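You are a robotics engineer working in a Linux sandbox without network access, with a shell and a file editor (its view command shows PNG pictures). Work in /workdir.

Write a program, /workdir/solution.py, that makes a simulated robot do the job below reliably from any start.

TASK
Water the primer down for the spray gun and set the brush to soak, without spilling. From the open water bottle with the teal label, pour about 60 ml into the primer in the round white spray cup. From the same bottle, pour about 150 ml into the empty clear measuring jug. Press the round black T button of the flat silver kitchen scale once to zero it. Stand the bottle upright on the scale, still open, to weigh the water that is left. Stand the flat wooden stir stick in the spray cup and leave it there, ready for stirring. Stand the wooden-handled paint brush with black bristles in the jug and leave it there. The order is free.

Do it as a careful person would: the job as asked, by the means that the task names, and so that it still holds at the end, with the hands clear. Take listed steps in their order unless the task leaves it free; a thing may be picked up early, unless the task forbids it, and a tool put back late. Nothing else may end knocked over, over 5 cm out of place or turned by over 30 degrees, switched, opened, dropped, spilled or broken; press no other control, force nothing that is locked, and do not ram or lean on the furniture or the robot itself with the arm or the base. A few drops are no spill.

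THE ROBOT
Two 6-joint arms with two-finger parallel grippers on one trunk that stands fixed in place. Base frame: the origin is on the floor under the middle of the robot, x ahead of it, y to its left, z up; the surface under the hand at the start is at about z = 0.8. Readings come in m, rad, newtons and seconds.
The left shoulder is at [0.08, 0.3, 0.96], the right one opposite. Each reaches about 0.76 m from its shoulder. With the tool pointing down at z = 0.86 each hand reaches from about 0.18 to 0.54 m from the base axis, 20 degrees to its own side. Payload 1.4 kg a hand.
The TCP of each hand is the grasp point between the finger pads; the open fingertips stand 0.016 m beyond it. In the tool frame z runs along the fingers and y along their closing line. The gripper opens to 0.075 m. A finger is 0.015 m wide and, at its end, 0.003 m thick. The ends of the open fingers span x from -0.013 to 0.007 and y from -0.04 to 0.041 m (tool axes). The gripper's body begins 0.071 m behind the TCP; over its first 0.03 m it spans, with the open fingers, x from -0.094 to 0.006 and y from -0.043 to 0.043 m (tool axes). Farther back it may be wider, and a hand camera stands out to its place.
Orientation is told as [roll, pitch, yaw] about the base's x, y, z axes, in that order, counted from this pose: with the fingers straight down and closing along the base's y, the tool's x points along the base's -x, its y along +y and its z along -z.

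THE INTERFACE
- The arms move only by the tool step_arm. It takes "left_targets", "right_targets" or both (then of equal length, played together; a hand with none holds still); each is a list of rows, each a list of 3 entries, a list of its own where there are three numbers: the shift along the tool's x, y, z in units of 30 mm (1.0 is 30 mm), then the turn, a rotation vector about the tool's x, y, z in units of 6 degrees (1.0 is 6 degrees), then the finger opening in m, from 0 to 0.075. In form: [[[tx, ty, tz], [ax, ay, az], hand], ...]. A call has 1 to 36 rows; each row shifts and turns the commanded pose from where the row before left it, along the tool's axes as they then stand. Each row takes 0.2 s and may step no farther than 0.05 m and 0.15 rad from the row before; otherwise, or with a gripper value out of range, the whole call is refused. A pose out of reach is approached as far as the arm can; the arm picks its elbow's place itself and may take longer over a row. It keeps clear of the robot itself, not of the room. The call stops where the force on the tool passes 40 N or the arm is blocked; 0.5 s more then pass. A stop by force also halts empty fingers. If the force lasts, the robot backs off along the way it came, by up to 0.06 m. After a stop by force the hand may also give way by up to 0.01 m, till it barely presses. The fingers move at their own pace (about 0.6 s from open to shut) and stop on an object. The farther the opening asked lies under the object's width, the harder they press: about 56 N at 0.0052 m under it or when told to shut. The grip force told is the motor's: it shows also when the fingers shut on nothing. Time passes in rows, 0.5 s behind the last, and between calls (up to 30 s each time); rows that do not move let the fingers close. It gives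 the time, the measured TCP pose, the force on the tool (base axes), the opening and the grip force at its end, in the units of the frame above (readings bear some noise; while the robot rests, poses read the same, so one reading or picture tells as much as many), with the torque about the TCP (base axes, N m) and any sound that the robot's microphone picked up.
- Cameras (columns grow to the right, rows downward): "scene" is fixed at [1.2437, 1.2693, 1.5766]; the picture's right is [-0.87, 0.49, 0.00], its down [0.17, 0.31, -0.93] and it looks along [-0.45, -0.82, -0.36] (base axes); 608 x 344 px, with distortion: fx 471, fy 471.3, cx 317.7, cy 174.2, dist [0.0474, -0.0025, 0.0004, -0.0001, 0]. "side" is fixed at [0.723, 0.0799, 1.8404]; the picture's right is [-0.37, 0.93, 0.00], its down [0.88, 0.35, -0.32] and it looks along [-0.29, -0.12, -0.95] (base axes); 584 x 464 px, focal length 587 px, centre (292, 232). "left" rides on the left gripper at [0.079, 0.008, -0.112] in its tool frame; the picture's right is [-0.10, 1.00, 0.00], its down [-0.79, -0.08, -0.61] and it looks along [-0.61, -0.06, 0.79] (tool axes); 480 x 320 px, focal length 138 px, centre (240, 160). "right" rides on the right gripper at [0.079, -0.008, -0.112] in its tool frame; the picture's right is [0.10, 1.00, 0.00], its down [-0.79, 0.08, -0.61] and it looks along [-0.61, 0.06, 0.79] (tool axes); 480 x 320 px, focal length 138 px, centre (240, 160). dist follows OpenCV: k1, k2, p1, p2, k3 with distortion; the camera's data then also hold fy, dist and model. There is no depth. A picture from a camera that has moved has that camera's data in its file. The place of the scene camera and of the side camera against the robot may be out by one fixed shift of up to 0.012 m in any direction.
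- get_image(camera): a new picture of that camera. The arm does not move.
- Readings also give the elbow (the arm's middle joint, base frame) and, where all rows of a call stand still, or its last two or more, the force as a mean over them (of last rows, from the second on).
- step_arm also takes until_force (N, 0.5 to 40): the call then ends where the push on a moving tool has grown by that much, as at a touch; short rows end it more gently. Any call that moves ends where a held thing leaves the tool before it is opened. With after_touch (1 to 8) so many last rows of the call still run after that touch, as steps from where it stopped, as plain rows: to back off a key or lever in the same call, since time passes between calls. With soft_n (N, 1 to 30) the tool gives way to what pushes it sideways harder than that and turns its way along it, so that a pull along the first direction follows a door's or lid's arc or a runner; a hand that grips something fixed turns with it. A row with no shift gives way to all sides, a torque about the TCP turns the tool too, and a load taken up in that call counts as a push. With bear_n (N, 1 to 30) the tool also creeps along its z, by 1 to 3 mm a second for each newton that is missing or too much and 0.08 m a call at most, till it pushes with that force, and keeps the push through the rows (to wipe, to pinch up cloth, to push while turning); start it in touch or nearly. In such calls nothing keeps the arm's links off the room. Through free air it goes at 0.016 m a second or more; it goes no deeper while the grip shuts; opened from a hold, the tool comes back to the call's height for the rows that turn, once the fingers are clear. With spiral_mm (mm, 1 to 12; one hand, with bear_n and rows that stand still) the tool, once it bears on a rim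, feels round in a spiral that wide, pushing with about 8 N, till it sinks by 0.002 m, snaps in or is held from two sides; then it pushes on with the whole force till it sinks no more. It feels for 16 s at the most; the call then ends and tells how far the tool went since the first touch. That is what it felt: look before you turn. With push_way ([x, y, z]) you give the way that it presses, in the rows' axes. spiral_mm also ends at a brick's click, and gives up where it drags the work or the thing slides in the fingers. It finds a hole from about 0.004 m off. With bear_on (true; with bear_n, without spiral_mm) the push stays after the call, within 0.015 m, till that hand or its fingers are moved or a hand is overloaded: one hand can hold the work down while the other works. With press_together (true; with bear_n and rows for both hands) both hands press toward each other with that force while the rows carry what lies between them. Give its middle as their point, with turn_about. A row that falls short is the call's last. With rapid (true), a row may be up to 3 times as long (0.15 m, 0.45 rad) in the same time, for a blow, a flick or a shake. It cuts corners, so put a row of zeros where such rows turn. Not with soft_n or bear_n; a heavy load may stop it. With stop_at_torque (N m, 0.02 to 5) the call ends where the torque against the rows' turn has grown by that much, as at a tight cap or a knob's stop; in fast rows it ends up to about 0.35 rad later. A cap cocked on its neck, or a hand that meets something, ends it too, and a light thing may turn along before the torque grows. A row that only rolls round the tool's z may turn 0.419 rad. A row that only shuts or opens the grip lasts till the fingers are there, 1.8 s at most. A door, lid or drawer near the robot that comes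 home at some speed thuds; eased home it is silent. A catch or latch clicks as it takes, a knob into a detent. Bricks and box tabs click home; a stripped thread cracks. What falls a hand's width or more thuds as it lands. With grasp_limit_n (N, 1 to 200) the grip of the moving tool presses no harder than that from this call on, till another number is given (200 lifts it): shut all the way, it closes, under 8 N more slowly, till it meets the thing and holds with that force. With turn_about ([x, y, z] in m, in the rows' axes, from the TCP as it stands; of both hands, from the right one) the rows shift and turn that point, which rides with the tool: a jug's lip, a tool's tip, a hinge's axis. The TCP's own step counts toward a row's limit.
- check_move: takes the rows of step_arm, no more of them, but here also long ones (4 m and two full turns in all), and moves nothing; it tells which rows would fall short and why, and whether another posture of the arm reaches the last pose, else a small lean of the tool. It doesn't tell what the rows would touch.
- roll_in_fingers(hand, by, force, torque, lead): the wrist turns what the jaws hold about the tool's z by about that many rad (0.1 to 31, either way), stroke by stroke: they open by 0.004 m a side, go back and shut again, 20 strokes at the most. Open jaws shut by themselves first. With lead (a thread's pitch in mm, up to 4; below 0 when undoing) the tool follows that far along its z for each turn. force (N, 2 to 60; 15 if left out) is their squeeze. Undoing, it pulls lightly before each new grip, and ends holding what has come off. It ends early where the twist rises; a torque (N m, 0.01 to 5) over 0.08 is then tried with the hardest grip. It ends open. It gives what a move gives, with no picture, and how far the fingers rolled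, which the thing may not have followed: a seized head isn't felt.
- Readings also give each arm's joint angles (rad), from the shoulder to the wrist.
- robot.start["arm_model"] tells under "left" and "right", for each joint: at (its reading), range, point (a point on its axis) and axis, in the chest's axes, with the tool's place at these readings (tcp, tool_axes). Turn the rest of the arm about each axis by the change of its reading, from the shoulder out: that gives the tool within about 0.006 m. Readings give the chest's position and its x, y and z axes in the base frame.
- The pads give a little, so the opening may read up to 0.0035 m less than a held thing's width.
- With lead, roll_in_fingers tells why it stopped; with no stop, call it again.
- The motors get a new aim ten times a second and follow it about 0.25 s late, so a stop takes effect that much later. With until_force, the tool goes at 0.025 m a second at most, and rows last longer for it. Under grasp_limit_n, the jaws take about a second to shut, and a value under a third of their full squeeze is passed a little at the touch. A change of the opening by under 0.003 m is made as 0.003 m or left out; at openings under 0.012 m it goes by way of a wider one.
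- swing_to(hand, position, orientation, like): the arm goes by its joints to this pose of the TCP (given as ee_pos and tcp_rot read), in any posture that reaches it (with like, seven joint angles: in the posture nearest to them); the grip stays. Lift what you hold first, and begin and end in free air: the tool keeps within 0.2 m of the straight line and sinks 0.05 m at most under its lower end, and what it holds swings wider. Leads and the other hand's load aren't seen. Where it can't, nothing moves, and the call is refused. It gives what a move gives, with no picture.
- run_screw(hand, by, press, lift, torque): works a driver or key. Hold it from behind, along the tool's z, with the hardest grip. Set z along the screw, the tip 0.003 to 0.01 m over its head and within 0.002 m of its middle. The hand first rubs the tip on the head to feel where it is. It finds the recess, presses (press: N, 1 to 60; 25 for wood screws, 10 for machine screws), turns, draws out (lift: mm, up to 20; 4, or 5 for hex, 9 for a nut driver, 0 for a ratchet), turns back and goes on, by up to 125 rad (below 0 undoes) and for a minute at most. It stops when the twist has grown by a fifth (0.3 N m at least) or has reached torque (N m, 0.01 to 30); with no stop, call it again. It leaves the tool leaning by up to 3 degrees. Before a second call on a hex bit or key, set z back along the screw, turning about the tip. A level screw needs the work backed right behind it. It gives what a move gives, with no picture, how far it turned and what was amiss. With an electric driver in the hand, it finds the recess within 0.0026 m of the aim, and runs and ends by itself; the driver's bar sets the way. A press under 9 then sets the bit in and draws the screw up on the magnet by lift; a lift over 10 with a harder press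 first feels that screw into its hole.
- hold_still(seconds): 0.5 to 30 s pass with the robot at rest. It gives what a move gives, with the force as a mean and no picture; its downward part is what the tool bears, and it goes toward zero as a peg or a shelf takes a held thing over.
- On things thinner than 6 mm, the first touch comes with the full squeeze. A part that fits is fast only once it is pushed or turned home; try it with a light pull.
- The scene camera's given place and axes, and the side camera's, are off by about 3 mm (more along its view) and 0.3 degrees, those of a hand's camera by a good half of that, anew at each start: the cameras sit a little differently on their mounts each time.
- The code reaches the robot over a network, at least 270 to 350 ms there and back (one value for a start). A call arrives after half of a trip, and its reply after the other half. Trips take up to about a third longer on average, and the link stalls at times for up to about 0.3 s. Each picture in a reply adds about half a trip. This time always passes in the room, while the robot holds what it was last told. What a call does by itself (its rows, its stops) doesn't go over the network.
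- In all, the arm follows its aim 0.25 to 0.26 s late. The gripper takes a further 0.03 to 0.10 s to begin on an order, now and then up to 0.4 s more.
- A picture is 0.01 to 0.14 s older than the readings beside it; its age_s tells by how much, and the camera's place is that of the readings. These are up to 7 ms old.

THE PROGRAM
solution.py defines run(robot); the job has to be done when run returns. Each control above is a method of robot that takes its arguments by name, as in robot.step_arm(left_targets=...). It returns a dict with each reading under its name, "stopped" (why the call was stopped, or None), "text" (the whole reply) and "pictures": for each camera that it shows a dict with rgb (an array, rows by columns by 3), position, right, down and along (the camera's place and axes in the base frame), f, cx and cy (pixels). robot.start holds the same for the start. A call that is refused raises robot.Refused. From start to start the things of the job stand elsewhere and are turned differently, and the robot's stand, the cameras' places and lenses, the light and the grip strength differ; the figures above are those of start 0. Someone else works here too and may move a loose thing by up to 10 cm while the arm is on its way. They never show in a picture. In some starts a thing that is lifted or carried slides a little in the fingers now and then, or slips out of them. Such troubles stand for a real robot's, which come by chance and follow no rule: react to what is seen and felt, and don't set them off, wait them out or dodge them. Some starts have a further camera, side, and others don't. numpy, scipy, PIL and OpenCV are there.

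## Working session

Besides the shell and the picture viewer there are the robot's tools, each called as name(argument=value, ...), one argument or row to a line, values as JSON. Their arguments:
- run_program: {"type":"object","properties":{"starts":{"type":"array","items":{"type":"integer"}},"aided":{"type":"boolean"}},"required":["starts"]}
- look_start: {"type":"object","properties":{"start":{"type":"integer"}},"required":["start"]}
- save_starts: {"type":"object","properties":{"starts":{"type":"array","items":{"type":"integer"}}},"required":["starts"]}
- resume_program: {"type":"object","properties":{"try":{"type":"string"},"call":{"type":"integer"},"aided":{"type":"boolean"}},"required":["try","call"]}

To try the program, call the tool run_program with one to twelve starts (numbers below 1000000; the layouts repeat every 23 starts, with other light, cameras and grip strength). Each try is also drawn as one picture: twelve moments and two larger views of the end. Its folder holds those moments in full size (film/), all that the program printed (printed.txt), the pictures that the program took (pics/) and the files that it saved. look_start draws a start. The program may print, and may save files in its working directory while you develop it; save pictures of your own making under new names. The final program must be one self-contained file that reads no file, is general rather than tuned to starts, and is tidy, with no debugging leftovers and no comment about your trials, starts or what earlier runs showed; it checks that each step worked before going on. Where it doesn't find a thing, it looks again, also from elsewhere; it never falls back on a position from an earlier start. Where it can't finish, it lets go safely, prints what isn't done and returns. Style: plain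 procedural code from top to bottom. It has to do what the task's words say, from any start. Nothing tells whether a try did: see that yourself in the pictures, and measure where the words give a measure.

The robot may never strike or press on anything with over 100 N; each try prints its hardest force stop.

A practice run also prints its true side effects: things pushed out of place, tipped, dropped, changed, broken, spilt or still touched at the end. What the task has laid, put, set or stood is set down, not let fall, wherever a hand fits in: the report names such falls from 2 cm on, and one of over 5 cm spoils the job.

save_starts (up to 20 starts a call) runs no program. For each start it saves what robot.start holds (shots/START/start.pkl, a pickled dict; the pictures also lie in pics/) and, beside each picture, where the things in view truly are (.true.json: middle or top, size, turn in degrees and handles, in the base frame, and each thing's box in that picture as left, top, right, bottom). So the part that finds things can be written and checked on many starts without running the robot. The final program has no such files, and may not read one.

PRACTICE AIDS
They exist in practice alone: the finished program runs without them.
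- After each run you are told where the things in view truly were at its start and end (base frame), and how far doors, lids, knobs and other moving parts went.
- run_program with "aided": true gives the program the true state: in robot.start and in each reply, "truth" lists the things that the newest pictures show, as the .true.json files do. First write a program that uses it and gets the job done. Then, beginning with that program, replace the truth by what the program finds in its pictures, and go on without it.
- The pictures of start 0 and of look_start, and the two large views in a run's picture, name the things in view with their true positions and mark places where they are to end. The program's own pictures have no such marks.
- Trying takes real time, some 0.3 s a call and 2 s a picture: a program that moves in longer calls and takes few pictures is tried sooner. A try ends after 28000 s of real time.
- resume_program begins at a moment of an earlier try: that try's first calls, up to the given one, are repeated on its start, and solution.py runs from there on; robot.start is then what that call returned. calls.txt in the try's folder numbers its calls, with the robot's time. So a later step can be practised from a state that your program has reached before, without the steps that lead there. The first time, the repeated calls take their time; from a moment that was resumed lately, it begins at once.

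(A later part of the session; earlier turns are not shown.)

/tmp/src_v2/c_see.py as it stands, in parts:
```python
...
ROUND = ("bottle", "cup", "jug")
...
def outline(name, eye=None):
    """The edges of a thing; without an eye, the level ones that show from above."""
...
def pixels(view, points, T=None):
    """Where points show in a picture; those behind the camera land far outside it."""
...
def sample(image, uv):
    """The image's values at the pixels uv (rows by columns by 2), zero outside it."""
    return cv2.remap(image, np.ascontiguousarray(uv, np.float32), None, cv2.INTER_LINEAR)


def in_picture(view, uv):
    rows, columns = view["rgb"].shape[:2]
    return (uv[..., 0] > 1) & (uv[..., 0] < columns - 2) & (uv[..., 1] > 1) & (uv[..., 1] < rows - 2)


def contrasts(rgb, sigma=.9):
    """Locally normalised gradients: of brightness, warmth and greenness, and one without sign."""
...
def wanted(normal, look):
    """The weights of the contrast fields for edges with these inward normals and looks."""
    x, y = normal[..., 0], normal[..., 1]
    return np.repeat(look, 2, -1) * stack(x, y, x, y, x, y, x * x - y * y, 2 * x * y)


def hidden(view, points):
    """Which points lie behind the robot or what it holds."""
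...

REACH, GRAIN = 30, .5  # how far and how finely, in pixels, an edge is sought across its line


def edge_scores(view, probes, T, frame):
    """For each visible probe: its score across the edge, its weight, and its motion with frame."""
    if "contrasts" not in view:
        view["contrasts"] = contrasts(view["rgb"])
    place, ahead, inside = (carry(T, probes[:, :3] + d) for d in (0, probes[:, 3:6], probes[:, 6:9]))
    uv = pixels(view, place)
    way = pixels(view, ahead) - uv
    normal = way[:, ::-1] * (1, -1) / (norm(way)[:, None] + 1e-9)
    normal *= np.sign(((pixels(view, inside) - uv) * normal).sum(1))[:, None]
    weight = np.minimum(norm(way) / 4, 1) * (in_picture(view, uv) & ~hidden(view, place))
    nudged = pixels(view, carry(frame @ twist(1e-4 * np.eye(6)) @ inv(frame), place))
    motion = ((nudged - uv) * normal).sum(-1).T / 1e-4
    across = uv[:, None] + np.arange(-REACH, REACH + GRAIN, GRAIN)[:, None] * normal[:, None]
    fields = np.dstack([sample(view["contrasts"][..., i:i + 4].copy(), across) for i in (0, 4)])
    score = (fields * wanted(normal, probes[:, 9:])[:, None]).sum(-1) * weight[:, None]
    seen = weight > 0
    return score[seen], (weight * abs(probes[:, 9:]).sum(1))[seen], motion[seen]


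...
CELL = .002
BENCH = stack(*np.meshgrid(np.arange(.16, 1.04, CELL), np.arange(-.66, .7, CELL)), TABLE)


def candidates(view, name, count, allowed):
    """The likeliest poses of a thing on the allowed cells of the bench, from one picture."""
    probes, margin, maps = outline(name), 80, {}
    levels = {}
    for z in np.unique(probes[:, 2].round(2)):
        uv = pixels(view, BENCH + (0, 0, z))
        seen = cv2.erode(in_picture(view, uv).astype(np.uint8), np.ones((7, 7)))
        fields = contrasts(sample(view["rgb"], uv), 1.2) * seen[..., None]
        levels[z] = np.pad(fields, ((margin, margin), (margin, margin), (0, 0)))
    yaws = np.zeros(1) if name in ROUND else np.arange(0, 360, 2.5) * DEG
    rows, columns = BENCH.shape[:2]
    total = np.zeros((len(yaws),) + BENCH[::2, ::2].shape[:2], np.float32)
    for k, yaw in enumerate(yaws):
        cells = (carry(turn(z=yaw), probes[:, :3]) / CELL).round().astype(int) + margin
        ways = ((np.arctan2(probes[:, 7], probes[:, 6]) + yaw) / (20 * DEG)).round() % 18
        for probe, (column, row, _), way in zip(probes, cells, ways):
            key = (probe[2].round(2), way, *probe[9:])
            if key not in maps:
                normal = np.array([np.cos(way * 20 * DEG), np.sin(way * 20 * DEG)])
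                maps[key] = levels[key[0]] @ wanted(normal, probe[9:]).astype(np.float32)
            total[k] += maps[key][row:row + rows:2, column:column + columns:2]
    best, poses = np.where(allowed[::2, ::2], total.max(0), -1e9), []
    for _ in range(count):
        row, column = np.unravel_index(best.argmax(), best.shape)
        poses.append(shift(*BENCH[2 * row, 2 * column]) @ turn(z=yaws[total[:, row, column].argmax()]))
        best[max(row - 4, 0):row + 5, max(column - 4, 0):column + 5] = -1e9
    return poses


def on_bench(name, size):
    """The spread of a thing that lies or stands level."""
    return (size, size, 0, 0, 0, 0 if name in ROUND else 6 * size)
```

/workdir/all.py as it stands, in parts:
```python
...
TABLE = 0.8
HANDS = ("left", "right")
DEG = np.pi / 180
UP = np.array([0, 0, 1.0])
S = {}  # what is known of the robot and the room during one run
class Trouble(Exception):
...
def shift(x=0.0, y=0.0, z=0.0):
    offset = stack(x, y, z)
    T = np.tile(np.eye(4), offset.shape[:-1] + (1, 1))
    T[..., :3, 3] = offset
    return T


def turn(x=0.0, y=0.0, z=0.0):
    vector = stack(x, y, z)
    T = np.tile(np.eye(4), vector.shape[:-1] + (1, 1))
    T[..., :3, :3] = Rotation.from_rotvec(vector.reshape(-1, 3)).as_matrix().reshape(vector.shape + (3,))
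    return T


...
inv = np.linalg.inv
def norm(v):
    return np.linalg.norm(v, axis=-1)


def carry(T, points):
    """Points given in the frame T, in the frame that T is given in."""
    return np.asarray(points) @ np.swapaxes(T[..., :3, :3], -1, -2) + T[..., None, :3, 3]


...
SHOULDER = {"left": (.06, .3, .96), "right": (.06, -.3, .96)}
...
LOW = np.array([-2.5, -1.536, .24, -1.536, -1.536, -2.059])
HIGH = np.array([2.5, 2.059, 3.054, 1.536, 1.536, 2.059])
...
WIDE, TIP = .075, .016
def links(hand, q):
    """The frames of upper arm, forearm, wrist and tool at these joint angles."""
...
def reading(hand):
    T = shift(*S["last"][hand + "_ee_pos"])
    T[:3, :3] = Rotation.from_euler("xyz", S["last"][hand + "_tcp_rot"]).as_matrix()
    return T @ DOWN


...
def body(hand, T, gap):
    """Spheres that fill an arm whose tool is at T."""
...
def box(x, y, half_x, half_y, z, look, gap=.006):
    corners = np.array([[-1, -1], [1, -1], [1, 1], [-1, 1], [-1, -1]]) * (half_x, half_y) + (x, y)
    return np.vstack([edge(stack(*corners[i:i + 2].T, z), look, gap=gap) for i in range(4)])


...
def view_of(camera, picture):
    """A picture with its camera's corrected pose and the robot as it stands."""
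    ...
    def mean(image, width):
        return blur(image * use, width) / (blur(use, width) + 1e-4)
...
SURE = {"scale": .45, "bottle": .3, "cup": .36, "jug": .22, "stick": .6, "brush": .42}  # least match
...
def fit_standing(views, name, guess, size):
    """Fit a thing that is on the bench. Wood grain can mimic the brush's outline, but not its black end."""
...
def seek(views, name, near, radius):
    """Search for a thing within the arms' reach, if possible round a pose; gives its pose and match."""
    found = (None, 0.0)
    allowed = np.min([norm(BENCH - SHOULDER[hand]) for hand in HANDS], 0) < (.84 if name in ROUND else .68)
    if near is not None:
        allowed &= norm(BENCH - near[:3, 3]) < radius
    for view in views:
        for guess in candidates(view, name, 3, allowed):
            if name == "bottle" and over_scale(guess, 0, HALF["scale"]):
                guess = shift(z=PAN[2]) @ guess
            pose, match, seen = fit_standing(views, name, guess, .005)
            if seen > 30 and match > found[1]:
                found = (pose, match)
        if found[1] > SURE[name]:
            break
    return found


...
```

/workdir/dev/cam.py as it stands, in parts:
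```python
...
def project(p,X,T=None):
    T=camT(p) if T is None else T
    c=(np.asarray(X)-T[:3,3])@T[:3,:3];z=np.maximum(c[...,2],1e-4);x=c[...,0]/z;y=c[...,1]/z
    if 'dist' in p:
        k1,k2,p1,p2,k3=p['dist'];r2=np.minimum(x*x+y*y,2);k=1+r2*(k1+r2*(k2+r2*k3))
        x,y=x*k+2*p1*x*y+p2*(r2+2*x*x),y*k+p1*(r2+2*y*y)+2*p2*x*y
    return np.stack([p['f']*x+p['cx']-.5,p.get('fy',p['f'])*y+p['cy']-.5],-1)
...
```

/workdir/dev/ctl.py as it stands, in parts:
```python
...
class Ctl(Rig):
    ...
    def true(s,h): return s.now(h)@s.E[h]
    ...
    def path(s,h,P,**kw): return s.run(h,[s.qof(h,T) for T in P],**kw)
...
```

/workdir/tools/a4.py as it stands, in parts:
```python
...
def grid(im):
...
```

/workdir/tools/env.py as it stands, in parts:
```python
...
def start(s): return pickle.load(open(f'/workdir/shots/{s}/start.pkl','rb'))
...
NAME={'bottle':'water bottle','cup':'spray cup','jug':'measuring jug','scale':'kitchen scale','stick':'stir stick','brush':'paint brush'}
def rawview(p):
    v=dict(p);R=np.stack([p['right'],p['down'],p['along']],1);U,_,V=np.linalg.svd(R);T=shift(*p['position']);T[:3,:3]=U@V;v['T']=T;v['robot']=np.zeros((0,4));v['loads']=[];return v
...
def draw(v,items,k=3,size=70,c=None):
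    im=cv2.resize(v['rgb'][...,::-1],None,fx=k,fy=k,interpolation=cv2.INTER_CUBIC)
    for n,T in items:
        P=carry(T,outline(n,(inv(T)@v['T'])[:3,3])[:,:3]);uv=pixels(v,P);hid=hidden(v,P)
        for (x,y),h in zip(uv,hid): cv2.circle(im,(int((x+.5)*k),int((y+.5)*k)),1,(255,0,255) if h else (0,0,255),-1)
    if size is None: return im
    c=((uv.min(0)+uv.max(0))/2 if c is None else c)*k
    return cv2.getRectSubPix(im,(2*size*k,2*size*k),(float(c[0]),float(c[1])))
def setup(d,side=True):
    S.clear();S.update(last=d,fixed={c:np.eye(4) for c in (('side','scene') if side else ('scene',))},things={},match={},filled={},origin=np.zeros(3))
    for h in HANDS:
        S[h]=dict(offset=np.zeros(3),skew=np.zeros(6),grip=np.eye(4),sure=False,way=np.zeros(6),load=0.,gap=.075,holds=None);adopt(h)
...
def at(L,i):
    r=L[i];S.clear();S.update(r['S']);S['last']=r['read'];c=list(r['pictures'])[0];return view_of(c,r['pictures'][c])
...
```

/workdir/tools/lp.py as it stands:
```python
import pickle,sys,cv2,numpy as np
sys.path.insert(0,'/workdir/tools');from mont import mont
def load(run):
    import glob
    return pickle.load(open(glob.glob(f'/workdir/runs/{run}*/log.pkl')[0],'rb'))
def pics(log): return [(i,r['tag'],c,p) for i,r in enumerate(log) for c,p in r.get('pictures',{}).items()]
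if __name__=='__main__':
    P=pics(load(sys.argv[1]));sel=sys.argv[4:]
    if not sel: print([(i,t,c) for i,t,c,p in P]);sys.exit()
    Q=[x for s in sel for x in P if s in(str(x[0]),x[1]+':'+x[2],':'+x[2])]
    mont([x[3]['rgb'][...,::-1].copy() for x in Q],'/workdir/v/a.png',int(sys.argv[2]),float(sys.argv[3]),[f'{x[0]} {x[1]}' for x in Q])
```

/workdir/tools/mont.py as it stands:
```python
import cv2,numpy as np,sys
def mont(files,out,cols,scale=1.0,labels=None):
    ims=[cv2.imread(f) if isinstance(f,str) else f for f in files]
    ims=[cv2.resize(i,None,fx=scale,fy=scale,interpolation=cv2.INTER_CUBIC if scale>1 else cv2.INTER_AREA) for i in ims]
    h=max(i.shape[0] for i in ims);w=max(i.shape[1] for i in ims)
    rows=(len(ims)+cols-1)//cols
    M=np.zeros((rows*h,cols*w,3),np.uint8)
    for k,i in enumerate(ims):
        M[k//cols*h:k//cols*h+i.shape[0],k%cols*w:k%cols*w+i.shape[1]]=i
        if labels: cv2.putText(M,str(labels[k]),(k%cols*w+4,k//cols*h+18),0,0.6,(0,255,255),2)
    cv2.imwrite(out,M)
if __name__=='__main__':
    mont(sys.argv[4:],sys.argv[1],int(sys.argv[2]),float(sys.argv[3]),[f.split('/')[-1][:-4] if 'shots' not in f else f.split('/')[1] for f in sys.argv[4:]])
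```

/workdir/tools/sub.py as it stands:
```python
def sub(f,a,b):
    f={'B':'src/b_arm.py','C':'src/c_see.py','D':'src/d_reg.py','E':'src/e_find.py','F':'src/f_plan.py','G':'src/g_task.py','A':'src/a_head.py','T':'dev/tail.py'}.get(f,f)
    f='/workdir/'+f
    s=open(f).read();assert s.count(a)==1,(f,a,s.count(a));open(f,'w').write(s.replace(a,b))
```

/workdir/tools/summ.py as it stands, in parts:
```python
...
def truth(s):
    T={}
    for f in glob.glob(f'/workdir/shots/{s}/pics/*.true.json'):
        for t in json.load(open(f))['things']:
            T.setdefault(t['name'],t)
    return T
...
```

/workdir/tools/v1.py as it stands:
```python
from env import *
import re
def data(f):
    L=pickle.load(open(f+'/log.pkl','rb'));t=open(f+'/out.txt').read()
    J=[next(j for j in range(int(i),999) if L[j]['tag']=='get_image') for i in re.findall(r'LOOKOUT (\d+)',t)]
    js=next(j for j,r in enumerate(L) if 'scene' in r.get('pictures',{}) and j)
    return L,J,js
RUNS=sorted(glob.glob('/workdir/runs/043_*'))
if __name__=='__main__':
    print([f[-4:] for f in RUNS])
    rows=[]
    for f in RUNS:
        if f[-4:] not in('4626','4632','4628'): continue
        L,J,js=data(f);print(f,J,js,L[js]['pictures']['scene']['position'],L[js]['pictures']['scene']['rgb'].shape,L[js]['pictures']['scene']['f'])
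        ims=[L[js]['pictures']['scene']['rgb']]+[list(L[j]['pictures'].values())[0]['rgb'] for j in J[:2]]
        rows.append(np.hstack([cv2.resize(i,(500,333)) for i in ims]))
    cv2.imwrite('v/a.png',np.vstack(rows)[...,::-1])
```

```bash
cd /workdir && cat > tools/v2.py <<'E'
from v1 import *
for f in RUNS[int(sys.argv[1])::2]:
    L,J,js=data(f);true=dict(L[J[1]+1]['S']['things'])
    print(f[-4:],len(J),L[js]['pictures']['scene']['position'])
    for j in [js]+J:
        at(L,j+1) if 'pictures' in L[j+1] and L[j+1]['pictures'] else None
        S.clear();S.update(L[j+1]['S']);S['last']=L[j]['read'];c=list(L[j]['pictures'])[0]
        if c=='scene': S['fixed']=L[J[0]]['S']['fixed']
        v=view_of(c,L[j]['pictures'][c]);S['things']={};o=f'  {c:6}'
        for n in SURE:
            _,q0,w=fit_standing([v],n,true[n],.004)
            p,q=seek([v],n,None,0)
            e=999 if p is None else norm((p-true[n])[:2,3])*1e3
            o+=f' {n[:3]} {q0:.2f}/{w:3.0f} {q:.2f}{"!" if e>20 and q>SURE[n] else "x" if e>20 else " "}{min(e,99):2.0f} |'
        print(o,flush=True)
E
(python tools/v2.py 0 > /tmp/o0 2>&1 & python tools/v2.py 1 > /tmp/o1 2>&1; wait); cat /tmp/o0 /tmp/o1
```

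```text
4607 2 [0.207 0.804 1.224]
  scene  sca 0.88/ 63 0.88  1 | bot 0.73/ 89 0.46!28 | cup 0.36/ 35 0.16x99 | jug -0.21/  6 0.21x99 | sti 0.61/ 17 0.00x99 | bru 0.25/ 19 0.00x99 |
  left   sca 0.94/ 18 0.43x99 | bot 0.70/ 68 0.70  2 | cup 0.57/ 86 0.57  6 | jug 0.39/ 89 0.39  8 | sti 0.97/ 42 0.55x99 | bru 0.44/ 49 0.30x99 |
  right  sca 0.76/ 59 0.77 11 | bot 0.64/ 14 0.29x65 | cup 0.58/ 70 0.58  4 | jug 0.37/107 0.21x99 | sti 1.11/ 55 1.11  0 | bru 0.36/  6 0.40x99 |
4618 2 [ 1.153 -0.449  1.314]
  scene  sca 0.87/ 51 0.88  4 | bot 0.71/117 0.69  4 | cup 0.60/ 65 0.20x66 | jug 0.41/107 0.19x99 | sti 0.47/ 64 0.49x99 | bru 0.41/ 57 0.41 11 |
  left   sca 0.92/ 23 0.41x99 | bot 0.53/ 59 0.52  4 | cup 0.71/ 97 0.71  5 | jug 0.34/ 55 0.34  3 | sti 0.93/  7 0.46x99 | bru 0.61/ 79 0.61  4 |
  right  sca 0.65/ 46 0.64  2 | bot 0.51/ 20 0.02x99 | cup 0.58/ 61 0.57  6 | jug 0.23/ 53 0.19x99 | sti 0.95/ 73 0.95  1 | bru 0.74/ 52 0.22x99 |
4626 2 [0.945 0.652 1.22 ]
  scene  sca 0.79/ 59 0.78  8 | bot 0.63/128 0.36!30 | cup 0.46/ 73 0.23x99 | jug 0.21/ 76 0.15x99 | sti 0.76/ 65 0.76  7 | bru 0.30/ 44 0.52!24 |
  left   sca 0.82/ 36 0.36x99 | bot 0.33/ 62 0.63!36 | cup 0.32/ 60 0.34x20 | jug 0.28/ 65 0.29!51 | sti 0.69/ 61 0.89!23 | bru 0.39/ 64 0.43!99 |
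  right  sca 0.81/ 53 0.81  6 | bot 0.65/ 22 0.03x99 | cup 0.56/ 54 0.54  6 | jug 0.33/ 82 0.23!99 | sti 0.97/ 88 0.97  1 | bru 0.63/ 22 0.38x99 |
4632 2 [0.973 0.688 1.203]
  scene  sca 0.85/ 61 0.85  9 | bot 0.75/138 0.75  3 | cup 0.45/ 75 0.20x99 | jug 0.28/ 74 0.23!99 | sti 0.77/ 66 0.77  6 | bru 0.28/ 43 0.30x99 |
  left   sca 0.93/ 21 0.41x99 | bot 0.57/ 46 0.55  6 | cup 0.56/ 68 0.56  2 | jug 0.42/ 77 0.42  3 | sti 0.99/ 39 0.52x99 | bru 0.49/ 68 0.50!20 |
  right  sca 0.81/ 51 0.82  8 | bot 0.67/ 10 0.00x99 | cup 0.50/ 53 0.49  8 | jug 0.35/ 90 0.35  4 | sti 0.98/ 83 0.98  2 | bru 0.65/ 27 0.31x99 |
4645 2 [1.066 0.938 1.517]
  scene  sca 0.96/ 56 0.96 10 | bot 0.72/ 93 0.73  6 | cup 0.48/ 56 0.18x99 | jug 0.23/ 62 0.21x96 | sti 0.91/ 44 0.92  7 | bru 0.41/ 39 0.55 19 |
  left   sca 0.87/ 64 0.88  3 | bot 0.49/ 57 0.49  7 | cup 0.41/ 50 0.20x99 | jug 0.38/ 59 0.39  7 | sti 0.89/ 73 0.90  4 | bru 0.48/ 66 0.56 18 |
  right  sca 0.83/ 43 0.83  2 | bot 0.50/ 36 0.50  8 | cup 0.68/ 42 0.68  2 | jug 0.37/ 70 0.16x99 | sti 1.05/ 84 1.06  0 | bru 0.76/ 50 0.77  1 |
4613 2 [0.882 0.721 1.37 ]
  scene  sca 0.95/ 61 0.95  1 | bot 0.80/127 0.80  2 | cup 0.52/ 64 0.15x33 | jug 0.26/ 70 0.28!99 | sti 0.86/ 61 0.86  7 | bru 0.43/ 41 0.60 20 |
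  left   sca 0.83/ 62 0.83  7 | bot 0.61/ 27 0.23x50 | cup 0.63/ 70 0.63  2 | jug 0.30/ 51 0.13x99 | sti 0.96/ 57 0.96  0 | bru 0.45/ 71 0.53 14 |
  right  sca 0.71/ 48 0.71 12 | bot 0.00/  0 0.04x99 | cup 0.65/ 62 0.65  4 | jug 0.33/ 69 0.14x99 | sti 1.02/ 93 1.02  1 | bru 0.64/ 33 0.41x99 |
4623 2 [1.089 0.461 1.363]
  scene  sca 0.94/ 58 0.93  2 | bot 0.71/130 0.71  0 | cup 0.60/ 73 0.22x65 | jug 0.28/ 83 0.16x99 | sti 0.43/ 69 0.43  2 | bru 0.65/ 45 0.65  4 |
  left   sca 0.89/ 68 0.89  1 | bot 0.73/ 63 0.73  3 | cup 0.54/ 68 0.54  4 | jug 0.36/ 63 0.26!99 | sti 0.97/ 84 0.98  0 | bru 0.52/ 68 0.53 11 |
  right  sca 0.75/ 49 0.75  3 | bot 0.48/ 34 0.11x65 | cup 0.58/ 59 0.58  6 | jug 0.41/ 76 0.19x99 | sti 0.99/ 83 0.99  1 | bru 0.66/ 28 0.20x99 |
4628 2 [ 1.095 -0.528  1.346]
  scene  sca 0.76/ 49 0.77  4 | bot 0.69/112 0.29x52 | cup 0.56/ 74 0.15x27 | jug 0.34/104 0.19x99 | sti 0.86/ 68 0.86  4 | bru 0.61/ 61 0.61  7 |
  left   sca 0.75/ 59 0.75  1 | bot 0.58/ 42 0.58  1 | cup 0.46/ 52 0.45  5 | jug 0.41/ 64 0.42  9 | sti 1.01/ 66 1.01  1 | bru 0.50/ 72 0.56 15 |
  right  sca 0.86/ 48 0.86  6 | bot 0.00/  0 0.05x99 | cup 0.50/ 35 0.49  6 | jug 0.32/ 80 0.15x99 | sti 1.04/ 90 1.04  0 | bru 0.65/ 34 0.18x99 |
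4639 2 [1.094 0.61  1.21 ]
  scene  sca 0.73/ 58 0.73 14 | bot 0.74/102 0.15x99 | cup 0.46/ 77 0.22x67 | jug 0.28/ 77 0.21x99 | sti 0.59/ 72 0.66!30 | bru 0.32/ 45 0.51!28 |
  left   sca 0.95/ 21 0.45!99 | bot 0.70/ 36 0.67  3 | cup 0.59/ 65 0.59  2 | jug 0.42/ 64 0.42  6 | sti 0.99/ 42 0.51x99 | bru 0.54/ 67 0.51 19 |
  right  sca 0.82/ 51 0.82  7 | bot 0.00/  0 0.04x99 | cup 0.47/ 51 0.45  7 | jug 0.27/ 84 0.20x99 | sti 0.97/ 83 0.97  1 | bru 0.67/ 28 0.40x99 |
4650 2 [ 1.199 -0.323  1.214]
  scene  sca 0.68/ 58 0.68  6 | bot 0.68/130 0.68  1 | cup 0.59/ 80 0.13x99 | jug 0.38/109 0.38  1 | sti 0.61/ 78 0.65!99 | bru 0.56/ 49 0.57 10 |
  left   sca 0.91/ 24 0.36x99 | bot 0.73/ 64 0.73  4 | cup 0.51/ 65 0.51  6 | jug 0.37/ 68 0.22x99 | sti 1.00/ 66 1.00  7 | bru 0.45/ 64 0.25x99 |
  right  sca 0.87/ 54 0.86  5 | bot 0.65/ 25 0.20x56 | cup 0.57/ 58 0.57  4 | jug 0.35/ 88 0.20x99 | sti 1.07/ 95 1.07  0 | bru 0.63/ 20 0.34x99 |
```

```bash
cd /workdir && rm -rf /tmp/src_v3 && cp -r src /tmp/src_v3 && cat > /tmp/e1.py <<'E'
import sys
sys.path.insert(0,'tools'); from sub import sub
sub('C','''REACH, GRAIN = 30, .5  # how far and how finely, in pixels, an edge is sought across its line
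''','''def project(view, probes, T):
    """Where the probes of a thing at T show in a picture, their inward normals there, and their weights."""
    uv, ahead, inside = (pixels(view, carry(T, probes[:, :3] + d)) for d in (0, probes[:, 3:6], probes[:, 6:9]))
    length = norm(ahead - uv)
    normal = (ahead - uv)[..., ::-1] * (1, -1) / (length[..., None] + 1e-9)
    normal *= np.sign(((inside - uv) * normal).sum(-1, keepdims=True))
    return uv, normal, np.minimum(length / 4, 1) * in_picture(view, uv)


def response(fields, uv, normal, look):
    """How well the contrast fields at the pixels uv show edges with these normals and looks."""
    return (np.dstack([sample(fields[..., i:i + 4].copy(), uv) for i in (0, 4)]) * wanted(normal, look)).sum(-1)


REACH, GRAIN = 30, .5  # how far and how finely, in pixels, an edge is sought across its line
''')
sub('C','''    place, ahead, inside = (carry(T, probes[:, :3] + d) for d in (0, probes[:, 3:6], probes[:, 6:9]))
    uv = pixels(view, place)
    way = pixels(view, ahead) - uv
    normal = way[:, ::-1] * (1, -1) / (norm(way)[:, None] + 1e-9)
    normal *= np.sign(((pixels(view, inside) - uv) * normal).sum(1))[:, None]
    weight = np.minimum(norm(way) / 4, 1) * (in_picture(view, uv) & ~hidden(view, place))
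''','''    place, (uv, normal, weight) = carry(T, probes[:, :3]), project(view, probes, T)
    weight *= ~hidden(view, place)
''')
sub('C','''    fields = np.dstack([sample(view["contrasts"][..., i:i + 4].copy(), across) for i in (0, 4)])
    score = (fields * wanted(normal, probes[:, 9:])[:, None]).sum(-1) * weight[:, None]
''','''    score = response(view["contrasts"], across, normal[:, None], probes[:, None, 9:]) * weight[:, None]
''')
s=open('src/c_see.py').read()
a=s.index('def candidates(');b=s.index('def on_bench(')
s=s[:a]+'''def round_scores(view, name, allowed):
    """How well a round thing's outline matches a picture, for each allowed spot of the grid."""
    fields, total = contrasts(view["rgb"], 1.3), np.zeros((1,) + allowed.shape)
    x, y, z = np.moveaxis(view["T"][:3, 3] - GRID, -1, 0)
    bands = (np.hypot(x, y) / .04).round()  # from about the same distance, its outline is the same
    for band in np.unique(bands[allowed]):
        spots, probes = allowed & (bands == band), outline(name, np.array([.04 * band, 0, z[0, 0]]))
        uv, normal, weight = project(view, probes, shift(*GRID[spots].T) @ turn(z=np.arctan2(y, x)[spots]))
        total[0, spots] = (response(fields, uv, normal, probes[:, 9:]) * weight).sum(1) / np.sqrt(weight.sum(1) + 30)
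    return total


def flat_scores(view, name):
    """How well a flat thing's outline matches a picture, for each yaw and each spot of the grid."""
    probes, margin, maps = outline(name), 80, {}
    uv = pixels(view, BENCH + probes[0, 2] * UP)
    seen = cv2.erode(in_picture(view, uv).astype(np.uint8), np.ones((7, 7)))
    fields = np.pad(contrasts(sample(view["rgb"], uv), 1.2) * seen[..., None], [(margin, margin)] * 2 + [(0, 0)])
    rows, columns = BENCH.shape[:2]
    total = np.zeros((len(YAWS),) + GRID.shape[:2], np.float32)
    for k, yaw in enumerate(YAWS):
        cells = (carry(turn(z=yaw), probes[:, :3]) / CELL).round().astype(int) + margin
        ways = ((np.arctan2(probes[:, 7], probes[:, 6]) + yaw) / (20 * DEG)).round() % 18
        for probe, (column, row, _), way in zip(probes, cells, ways):
            key = (way, *probe[9:])
            if key not in maps:
                normal = np.array([np.cos(way * 20 * DEG), np.sin(way * 20 * DEG)])
                maps[key] = fields @ wanted(normal, probe[9:]).astype(np.float32)
            total[k] += maps[key][row:row + rows:2, column:column + columns:2]
    return total


def candidates(view, name, count, allowed):
    """The likeliest poses of a thing on the allowed spots of the grid, from one picture."""
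    total = round_scores(view, name, allowed) if name in ROUND else flat_scores(view, name)
    best, poses = np.where(allowed, total.max(0), -1e9), []
    for _ in range(count):
        row, column = np.unravel_index(best.argmax(), best.shape)
        poses.append(shift(*GRID[row, column]) @ turn(z=YAWS[total[:, row, column].argmax()]))
        best[max(row - 4, 0):row + 5, max(column - 4, 0):column + 5] = -1e9
    return poses


'''+s[b:]
s=s.replace('''np.arange(-.66, .7, CELL)), TABLE)
''','''np.arange(-.66, .7, CELL)), TABLE)
GRID, YAWS = BENCH[::2, ::2], np.arange(0, 360, 2.5) * DEG
''')
open('src/c_see.py','w').write(s)
sub('E','np.min([norm(BENCH - SHOULDER[hand])','np.min([norm(GRID - SHOULDER[hand])')
sub('E','allowed &= norm(BENCH - near','allowed &= norm(GRID - near')
E
python /tmp/e1.py && (time (python tools/v2.py 0 > /tmp/o0 2>&1 & python tools/v2.py 1 > /tmp/o1 2>&1; wait)) 2>&1 | grep real; cat /tmp/o0 /tmp/o1 | cut -c1-9,33-101
```

```text
real	4m59.138s
4607 2 [0
  scene  bot 0.73/ 89 0.73  2 | cup 0.36/ 35 0.22x99 | jug -0.21/  6 0.35!99 |
  left   bot 0.70/ 68 0.70  2 | cup 0.57/ 86 0.57  6 | jug 0.39/ 89 0.39  8 | 
  right  bot 0.64/ 14 0.22x99 | cup 0.58/ 70 0.58  4 | jug 0.37/107 0.37  2 | 
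4618 2 [ 
  scene  bot 0.71/117 0.71  2 | cup 0.60/ 65 0.60  5 | jug 0.41/107 0.41  1 | 
  left   bot 0.53/ 59 0.53  3 | cup 0.71/ 97 0.71  5 | jug 0.34/ 55 0.40!99 | 
  right  bot 0.51/ 20 0.20x99 | cup 0.58/ 61 0.58  4 | jug 0.23/ 53 0.33!99 | 
4626 2 [0
  scene  bot 0.63/128 0.63  1 | cup 0.46/ 73 0.46 10 | jug 0.21/ 76 0.22x99 | 
  left   bot 0.33/ 62 0.64!38 | cup 0.32/ 60 0.35x21 | jug 0.28/ 65 0.31!49 | 
  right  bot 0.65/ 22 0.38!99 | cup 0.56/ 54 0.55  5 | jug 0.33/ 82 0.61!99 | 
4632 2 [0
  scene  bot 0.75/138 0.75  3 | cup 0.45/ 75 0.45 10 | jug 0.28/ 74 0.23!99 | 
  left   bot 0.57/ 46 0.57  4 | cup 0.56/ 68 0.56  2 | jug 0.42/ 77 0.44!99 | 
  right  bot 0.67/ 10 0.20x99 | cup 0.50/ 53 0.51  6 | jug 0.35/ 90 0.56!99 | 
4645 2 [1
  scene  bot 0.72/ 93 0.73  5 | cup 0.48/ 56 0.49 10 | jug 0.23/ 62 0.29!99 | 
  left   bot 0.49/ 57 0.50  5 | cup 0.41/ 50 0.41  6 | jug 0.38/ 59 0.39  8 | 
  right  bot 0.50/ 36 0.50  6 | cup 0.68/ 42 0.68  2 | jug 0.37/ 70 0.31!99 | 
4613 2 [0
  scene  bot 0.80/127 0.79  3 | cup 0.52/ 64 0.52  9 | jug 0.26/ 70 0.24!99 | 
  left   bot 0.61/ 27 0.20x99 | cup 0.63/ 70 0.63  2 | jug 0.30/ 51 0.31!99 | 
  right  bot 0.00/  0 0.29x99 | cup 0.65/ 62 0.65  4 | jug 0.33/ 69 0.45!99 | 
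4623 2 [1
  scene  bot 0.71/130 0.71  0 | cup 0.60/ 73 0.59  3 | jug 0.28/ 83 0.33!99 | 
  left   bot 0.73/ 63 0.73  3 | cup 0.54/ 68 0.54  3 | jug 0.36/ 63 0.49!99 | 
  right  bot 0.48/ 34 0.48  6 | cup 0.58/ 59 0.58  6 | jug 0.41/ 76 0.40  4 | 
4628 2 [ 
  scene  bot 0.69/112 0.69  0 | cup 0.56/ 74 0.56  6 | jug 0.34/104 0.34!99 | 
  left   bot 0.58/ 42 0.58  1 | cup 0.46/ 52 0.46  4 | jug 0.41/ 64 0.42 10 | 
  right  bot 0.00/  0 0.20x99 | cup 0.50/ 35 0.51  4 | jug 0.32/ 80 0.45!99 | 
4639 2 [1
  scene  bot 0.74/102 0.74  9 | cup 0.46/ 77 0.47 12 | jug 0.28/ 77 0.39!99 | 
  left   bot 0.70/ 36 0.69  2 | cup 0.59/ 65 0.59  2 | jug 0.42/ 64 0.34!99 | 
  right  bot 0.00/  0 0.34!99 | cup 0.47/ 51 0.47  5 | jug 0.27/ 84 0.34!99 | 
4650 2 [ 
  scene  bot 0.68/130 0.68  1 | cup 0.59/ 80 0.59  4 | jug 0.38/109 0.38  4 | 
  left   bot 0.73/ 64 0.73  4 | cup 0.51/ 65 0.51  6 | jug 0.37/ 68 0.37  9 | 
  right  bot 0.65/ 25 0.32!99 | cup 0.57/ 58 0.56  3 | jug 0.35/ 88 0.51!99 | 
```

```bash
cd /workdir && cat > tools/v3.py <<'E'
from v1 import *
ims=[]
for f in RUNS[:8]:
    L,J,js=data(f);true=dict(L[J[1]+1]['S']['things'])
    for j in [js]+J:
        S.clear();S.update(L[j+1]['S']);S['last']=L[j]['read'];c=list(L[j]['pictures'])[0]
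        if c=='scene': S['fixed']=L[J[0]]['S']['fixed']
        v=view_of(c,L[j]['pictures'][c]);S['things']={}
        p,q=seek([v],'jug',None,0)
        im=draw(v,[('jug',p)],k=2,size=60);cv2.putText(im,f'{f[-4:]}{c} {q:.2f}',(3,14),0,.5,(0,255,255),1);ims.append(im)
cv2.imwrite('v/a.png',np.vstack([np.hstack(ims[i:i+6]) for i in range(0,24,6)]))
E
python tools/v3.py
```

```text
(no output)
```

View /workdir/v/a.png

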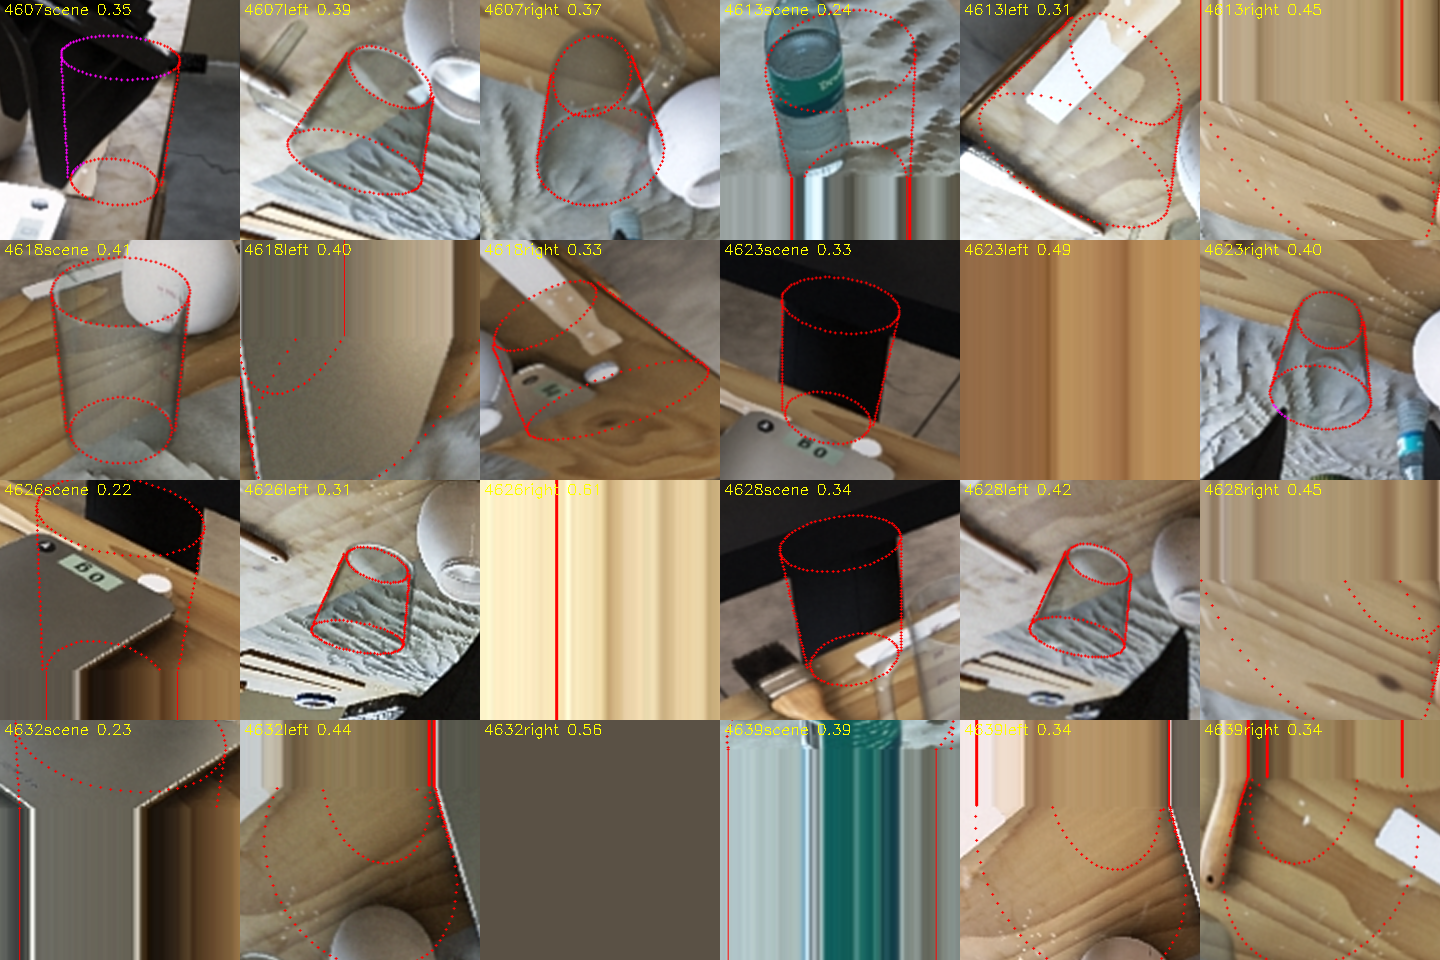

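```bash
cd /workdir && python - <<'E'
import sys
sys.path.insert(0,'tools'); from sub import sub
sub('C','''(response(fields, uv, normal, probes[:, 9:]) * weight).sum(1) / np.sqrt(weight.sum(1) + 30)''','''(response(fields, uv, normal, probes[:, 9:]) * (weight > 0)).mean(1)''')
E
cat > tools/v4.py <<'E'
from env import *
P={n:np.array([truth(s)[NAME[n]]['centre'][:2] for s in range(23)]) for n in NAME}
for n in P: print(n,P[n].min(0),P[n].max(0))
d=start(0);setup(d)
pts=np.array([(x,y,z) for x in np.arange(.26,.83,.07) for y in np.arange(-.36,.44,.08) for z in(.8,.95) if not(z>.9 and x<.45) and not (x>.72 and y<0)])
for hand in HANDS:
    p=d['pictures'][hand];C=inv(reading(hand))@rawview(p)['T'];v0=rawview(p)
    def score(q,show=False):
        T=links(hand,q)[-1];b=body(hand,T,WIDE);v={**v0,'T':T@C,'robot':b,'loads':[]}
        uv=pixels(v,pts);vis=(abs(uv[:,0]-240)<225)&(abs(uv[:,1]-160)<145)&~hidden(v,pts)
        r=pts-v['T'][:3,3];dep=r@v['T'][:3,2];res=138/np.maximum(dep,.05)*np.sqrt(abs(r[:,2])/norm(r))/1000
        low=(b[:,2]-b[:,3])[b[:,0]+b[:,3]>.3].min()
        s=(vis*(1+np.minimum(res,.45)*2)).mean()-20*max(1.1-low,0)-20*np.maximum(.2-np.minimum(q-LOW,HIGH-q),0).sum()-5*max(.8-q[2],0)
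        if show: print(hand,q.round(2),'vis',vis.mean().round(2),'mm/px',(1/np.median(res[vis])).round(1),'low',low.round(3),'cam',v['T'][:3,3],v['T'][:3,2],'tool',T[:3,3],T[:3,2])
        return s
    for seed in range(3):
        rng=np.random.default_rng(seed);Q=rng.uniform(LOW,HIGH,(3000,6));Q[:,0]=rng.uniform(-1,1,3000)
        for w in(.3,.2,.15,.1,.07,.05,.03,.02,.01):
            s=np.array([score(q) for q in Q]);el=Q[np.argsort(-s)[:10]];Q=np.vstack([el,el[np.arange(400)%10]+rng.normal(size=(400,6))*w])
        print(round(score(el[0],True),3))
E
python tools/v4.py
```

```text
bottle [0.659 0.001] [0.822 0.256]
cup [ 0.416 -0.057] [0.611 0.141]
jug [ 0.462 -0.216] [ 0.624 -0.044]
scale [0.44 0.13] [0.59 0.33]
stick [ 0.272 -0.099] [0.47  0.171]
brush [ 0.319 -0.365] [ 0.469 -0.165]Traceback (most recent call last):
  File "/workdir/tools/v4.py", line 19, in <module>
    s=np.array([score(q) for q in Q]);el=Q[np.argsort(-s)[:10]];Q=np.vstack([el,el[np.arange(400)%10]+rng.normal(size=(400,6))*w])
                ~~~~~^^^
  File "/workdir/tools/v4.py", line 12, in score
    low=(b[:,2]-b[:,3])[b[:,0]+b[:,3]>.3].min()
    return umr_minimum(a, axis, None, out, keepdims, initial, where)
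ValueError: zero-size array to reduction operation minimum which has no identity
```

```bash
cd /workdir && sed -i 's/>.3\].min()/>.3].min(initial=2)/' tools/v4.py && python tools/v4.py | tail -12
```

```text
left [ 0.9  -0.72  1.93  1.14 -0.77  1.22] vis 0.98 mm/px 6.9 low 2.0 cam [0.13  0.46  1.141] [ 0.898 -0.44   0.003] tool [0.254 0.403 1.137] [ 0.866 -0.035 -0.499]
1.311
left [ 0.2  -1.17  2.1   1.05 -0.13  0.78] vis 0.97 mm/px 6.9 low 2.0 cam [0.077 0.387 1.126] [ 0.916 -0.395  0.076] tool [0.204 0.337 1.133] [ 0.919  0.052 -0.391]
1.299
left [ 1.07 -0.59  1.74  1.27 -0.92  1.46] vis 0.98 mm/px 6.8 low 2.0 cam [0.131 0.491 1.177] [ 0.877 -0.48   0.012] tool [0.253 0.429 1.174] [ 0.89  -0.033 -0.455]
1.325
right [ 0.42 -0.77  1.81  1.31  0.24  0.51] vis 0.98 mm/px 6.4 low 2.0 cam [ 0.055 -0.233  1.167] [ 0.916  0.357 -0.18 ] tool [ 0.178 -0.181  1.136] [ 0.534  0.501 -0.681]
1.325
right [-1.13  0.11  2.85  1.21  1.06  0.57] vis 0.98 mm/px 6.3 low 2.0 cam [ 0.152 -0.317  1.057] [ 0.397  0.463 -0.793] tool [ 0.21  -0.249  0.953] [ 0.613  0.748 -0.254]
1.335
right [ 1.17 -0.25  1.53  1.11 -0.59 -1.82] vis 0.96 mm/px 4.5 low 1.176 cam [ 0.268 -0.129  1.329] [ 0.167  0.484 -0.859] tool [ 0.297 -0.064  1.213] [ 0.734  0.304 -0.607]
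1.422
```

```bash
cd /workdir && python - <<'E'
s=open('tools/v4.py').read()
s=s.replace("for n in P: print(n,P[n].min(0),P[n].max(0))\n","")
s=s.replace("    p=d['pictures'][hand];","    pts=ALL[(ALL[:,1]>-.22)] if hand=='left' else ALL[(ALL[:,1]<.22)&(ALL[:,0]<.7)]\n    p=d['pictures'][hand];").replace("pts=np.array([(x,y,z)","ALL=np.array([(x,y,z)").replace("np.arange(-.36,.44,.08)","np.arange(-.44,.44,.08)")
s=s.replace("(1+np.minimum(res,.45)*2)","(.25+np.minimum(res,.36)*2)").replace("Q[:,0]=rng.uniform(-1,1,3000)","Q[:,0]=rng.uniform(-1,1,3000);Q[:,5]=(-1)**seed*1.8;Q[:,1:4]=(0,1.5,1)+rng.normal(size=(3000,3))*.3").replace("range(3)","range(4)")
open('tools/v4.py','w').write(s)
E
python tools/v4.py
```

```text
left [-1.45  0.24  1.67  0.83  1.01  1.85] vis 0.95 mm/px 4.0 low 2.0 cam [ 0.211 -0.056  1.203] [ 0.382 -0.103 -0.918] tool [ 0.269 -0.071  1.079] [ 0.866 -0.106 -0.489]
0.726
left [ 0.39  0.26  1.3   0.93 -0.97 -1.84] vis 0.89 mm/px 3.8 low 1.104 cam [0.432 0.332 1.289] [ 0.572 -0.104 -0.813] tool [0.512 0.312 1.179] [ 0.632 -0.634 -0.447]
0.71
left [-1.32  0.22  1.22  1.18  0.84  1.85] vis 0.94 mm/px 3.9 low 1.147 cam [ 0.264 -0.021  1.306] [ 0.272 -0.219 -0.937] tool [ 0.307 -0.051  1.179] [ 0.804 -0.136 -0.579]
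0.724
left [ 0.36  0.24  1.26  1.1  -0.84 -1.81] vis 0.88 mm/px 3.7 low 1.108 cam [0.431 0.309 1.289] [ 0.475 -0.02  -0.88 ] tool [0.498 0.301 1.169] [ 0.587 -0.576 -0.569]
0.713
right [-0.59  0.15  1.31  1.15  0.87  1.76] vis 0.84 mm/px 3.5 low 1.119 cam [ 0.392 -0.378  1.299] [ 0.488 -0.069 -0.87 ] tool [ 0.462 -0.382  1.181] [ 0.695  0.456 -0.556]
0.696
right [ 1.31 -0.3   2.21  1.01 -0.94 -1.79] vis 0.95 mm/px 3.5 low 2.0 cam [ 0.227 -0.108  1.183] [ 0.294 -0.058 -0.954] tool [ 0.274 -0.117  1.054] [ 0.815 -0.081 -0.573]
0.778
right [-0.53  0.3   1.18  1.26  0.96  1.58] vis 0.86 mm/px 3.6 low 1.106 cam [ 0.403 -0.37   1.287] [ 0.522  0.041 -0.852] tool [ 0.477 -0.358  1.173] [ 0.612  0.591 -0.525]
0.703
right [ 1.41  0.09  1.74  1.03 -0.88 -1.8 ] vis 0.95 mm/px 3.6 low 2.0 cam [0.228 0.012 1.21 ] [ 0.246  0.044 -0.968] tool [0.268 0.018 1.079] [ 0.787  0.058 -0.615]
0.77
```

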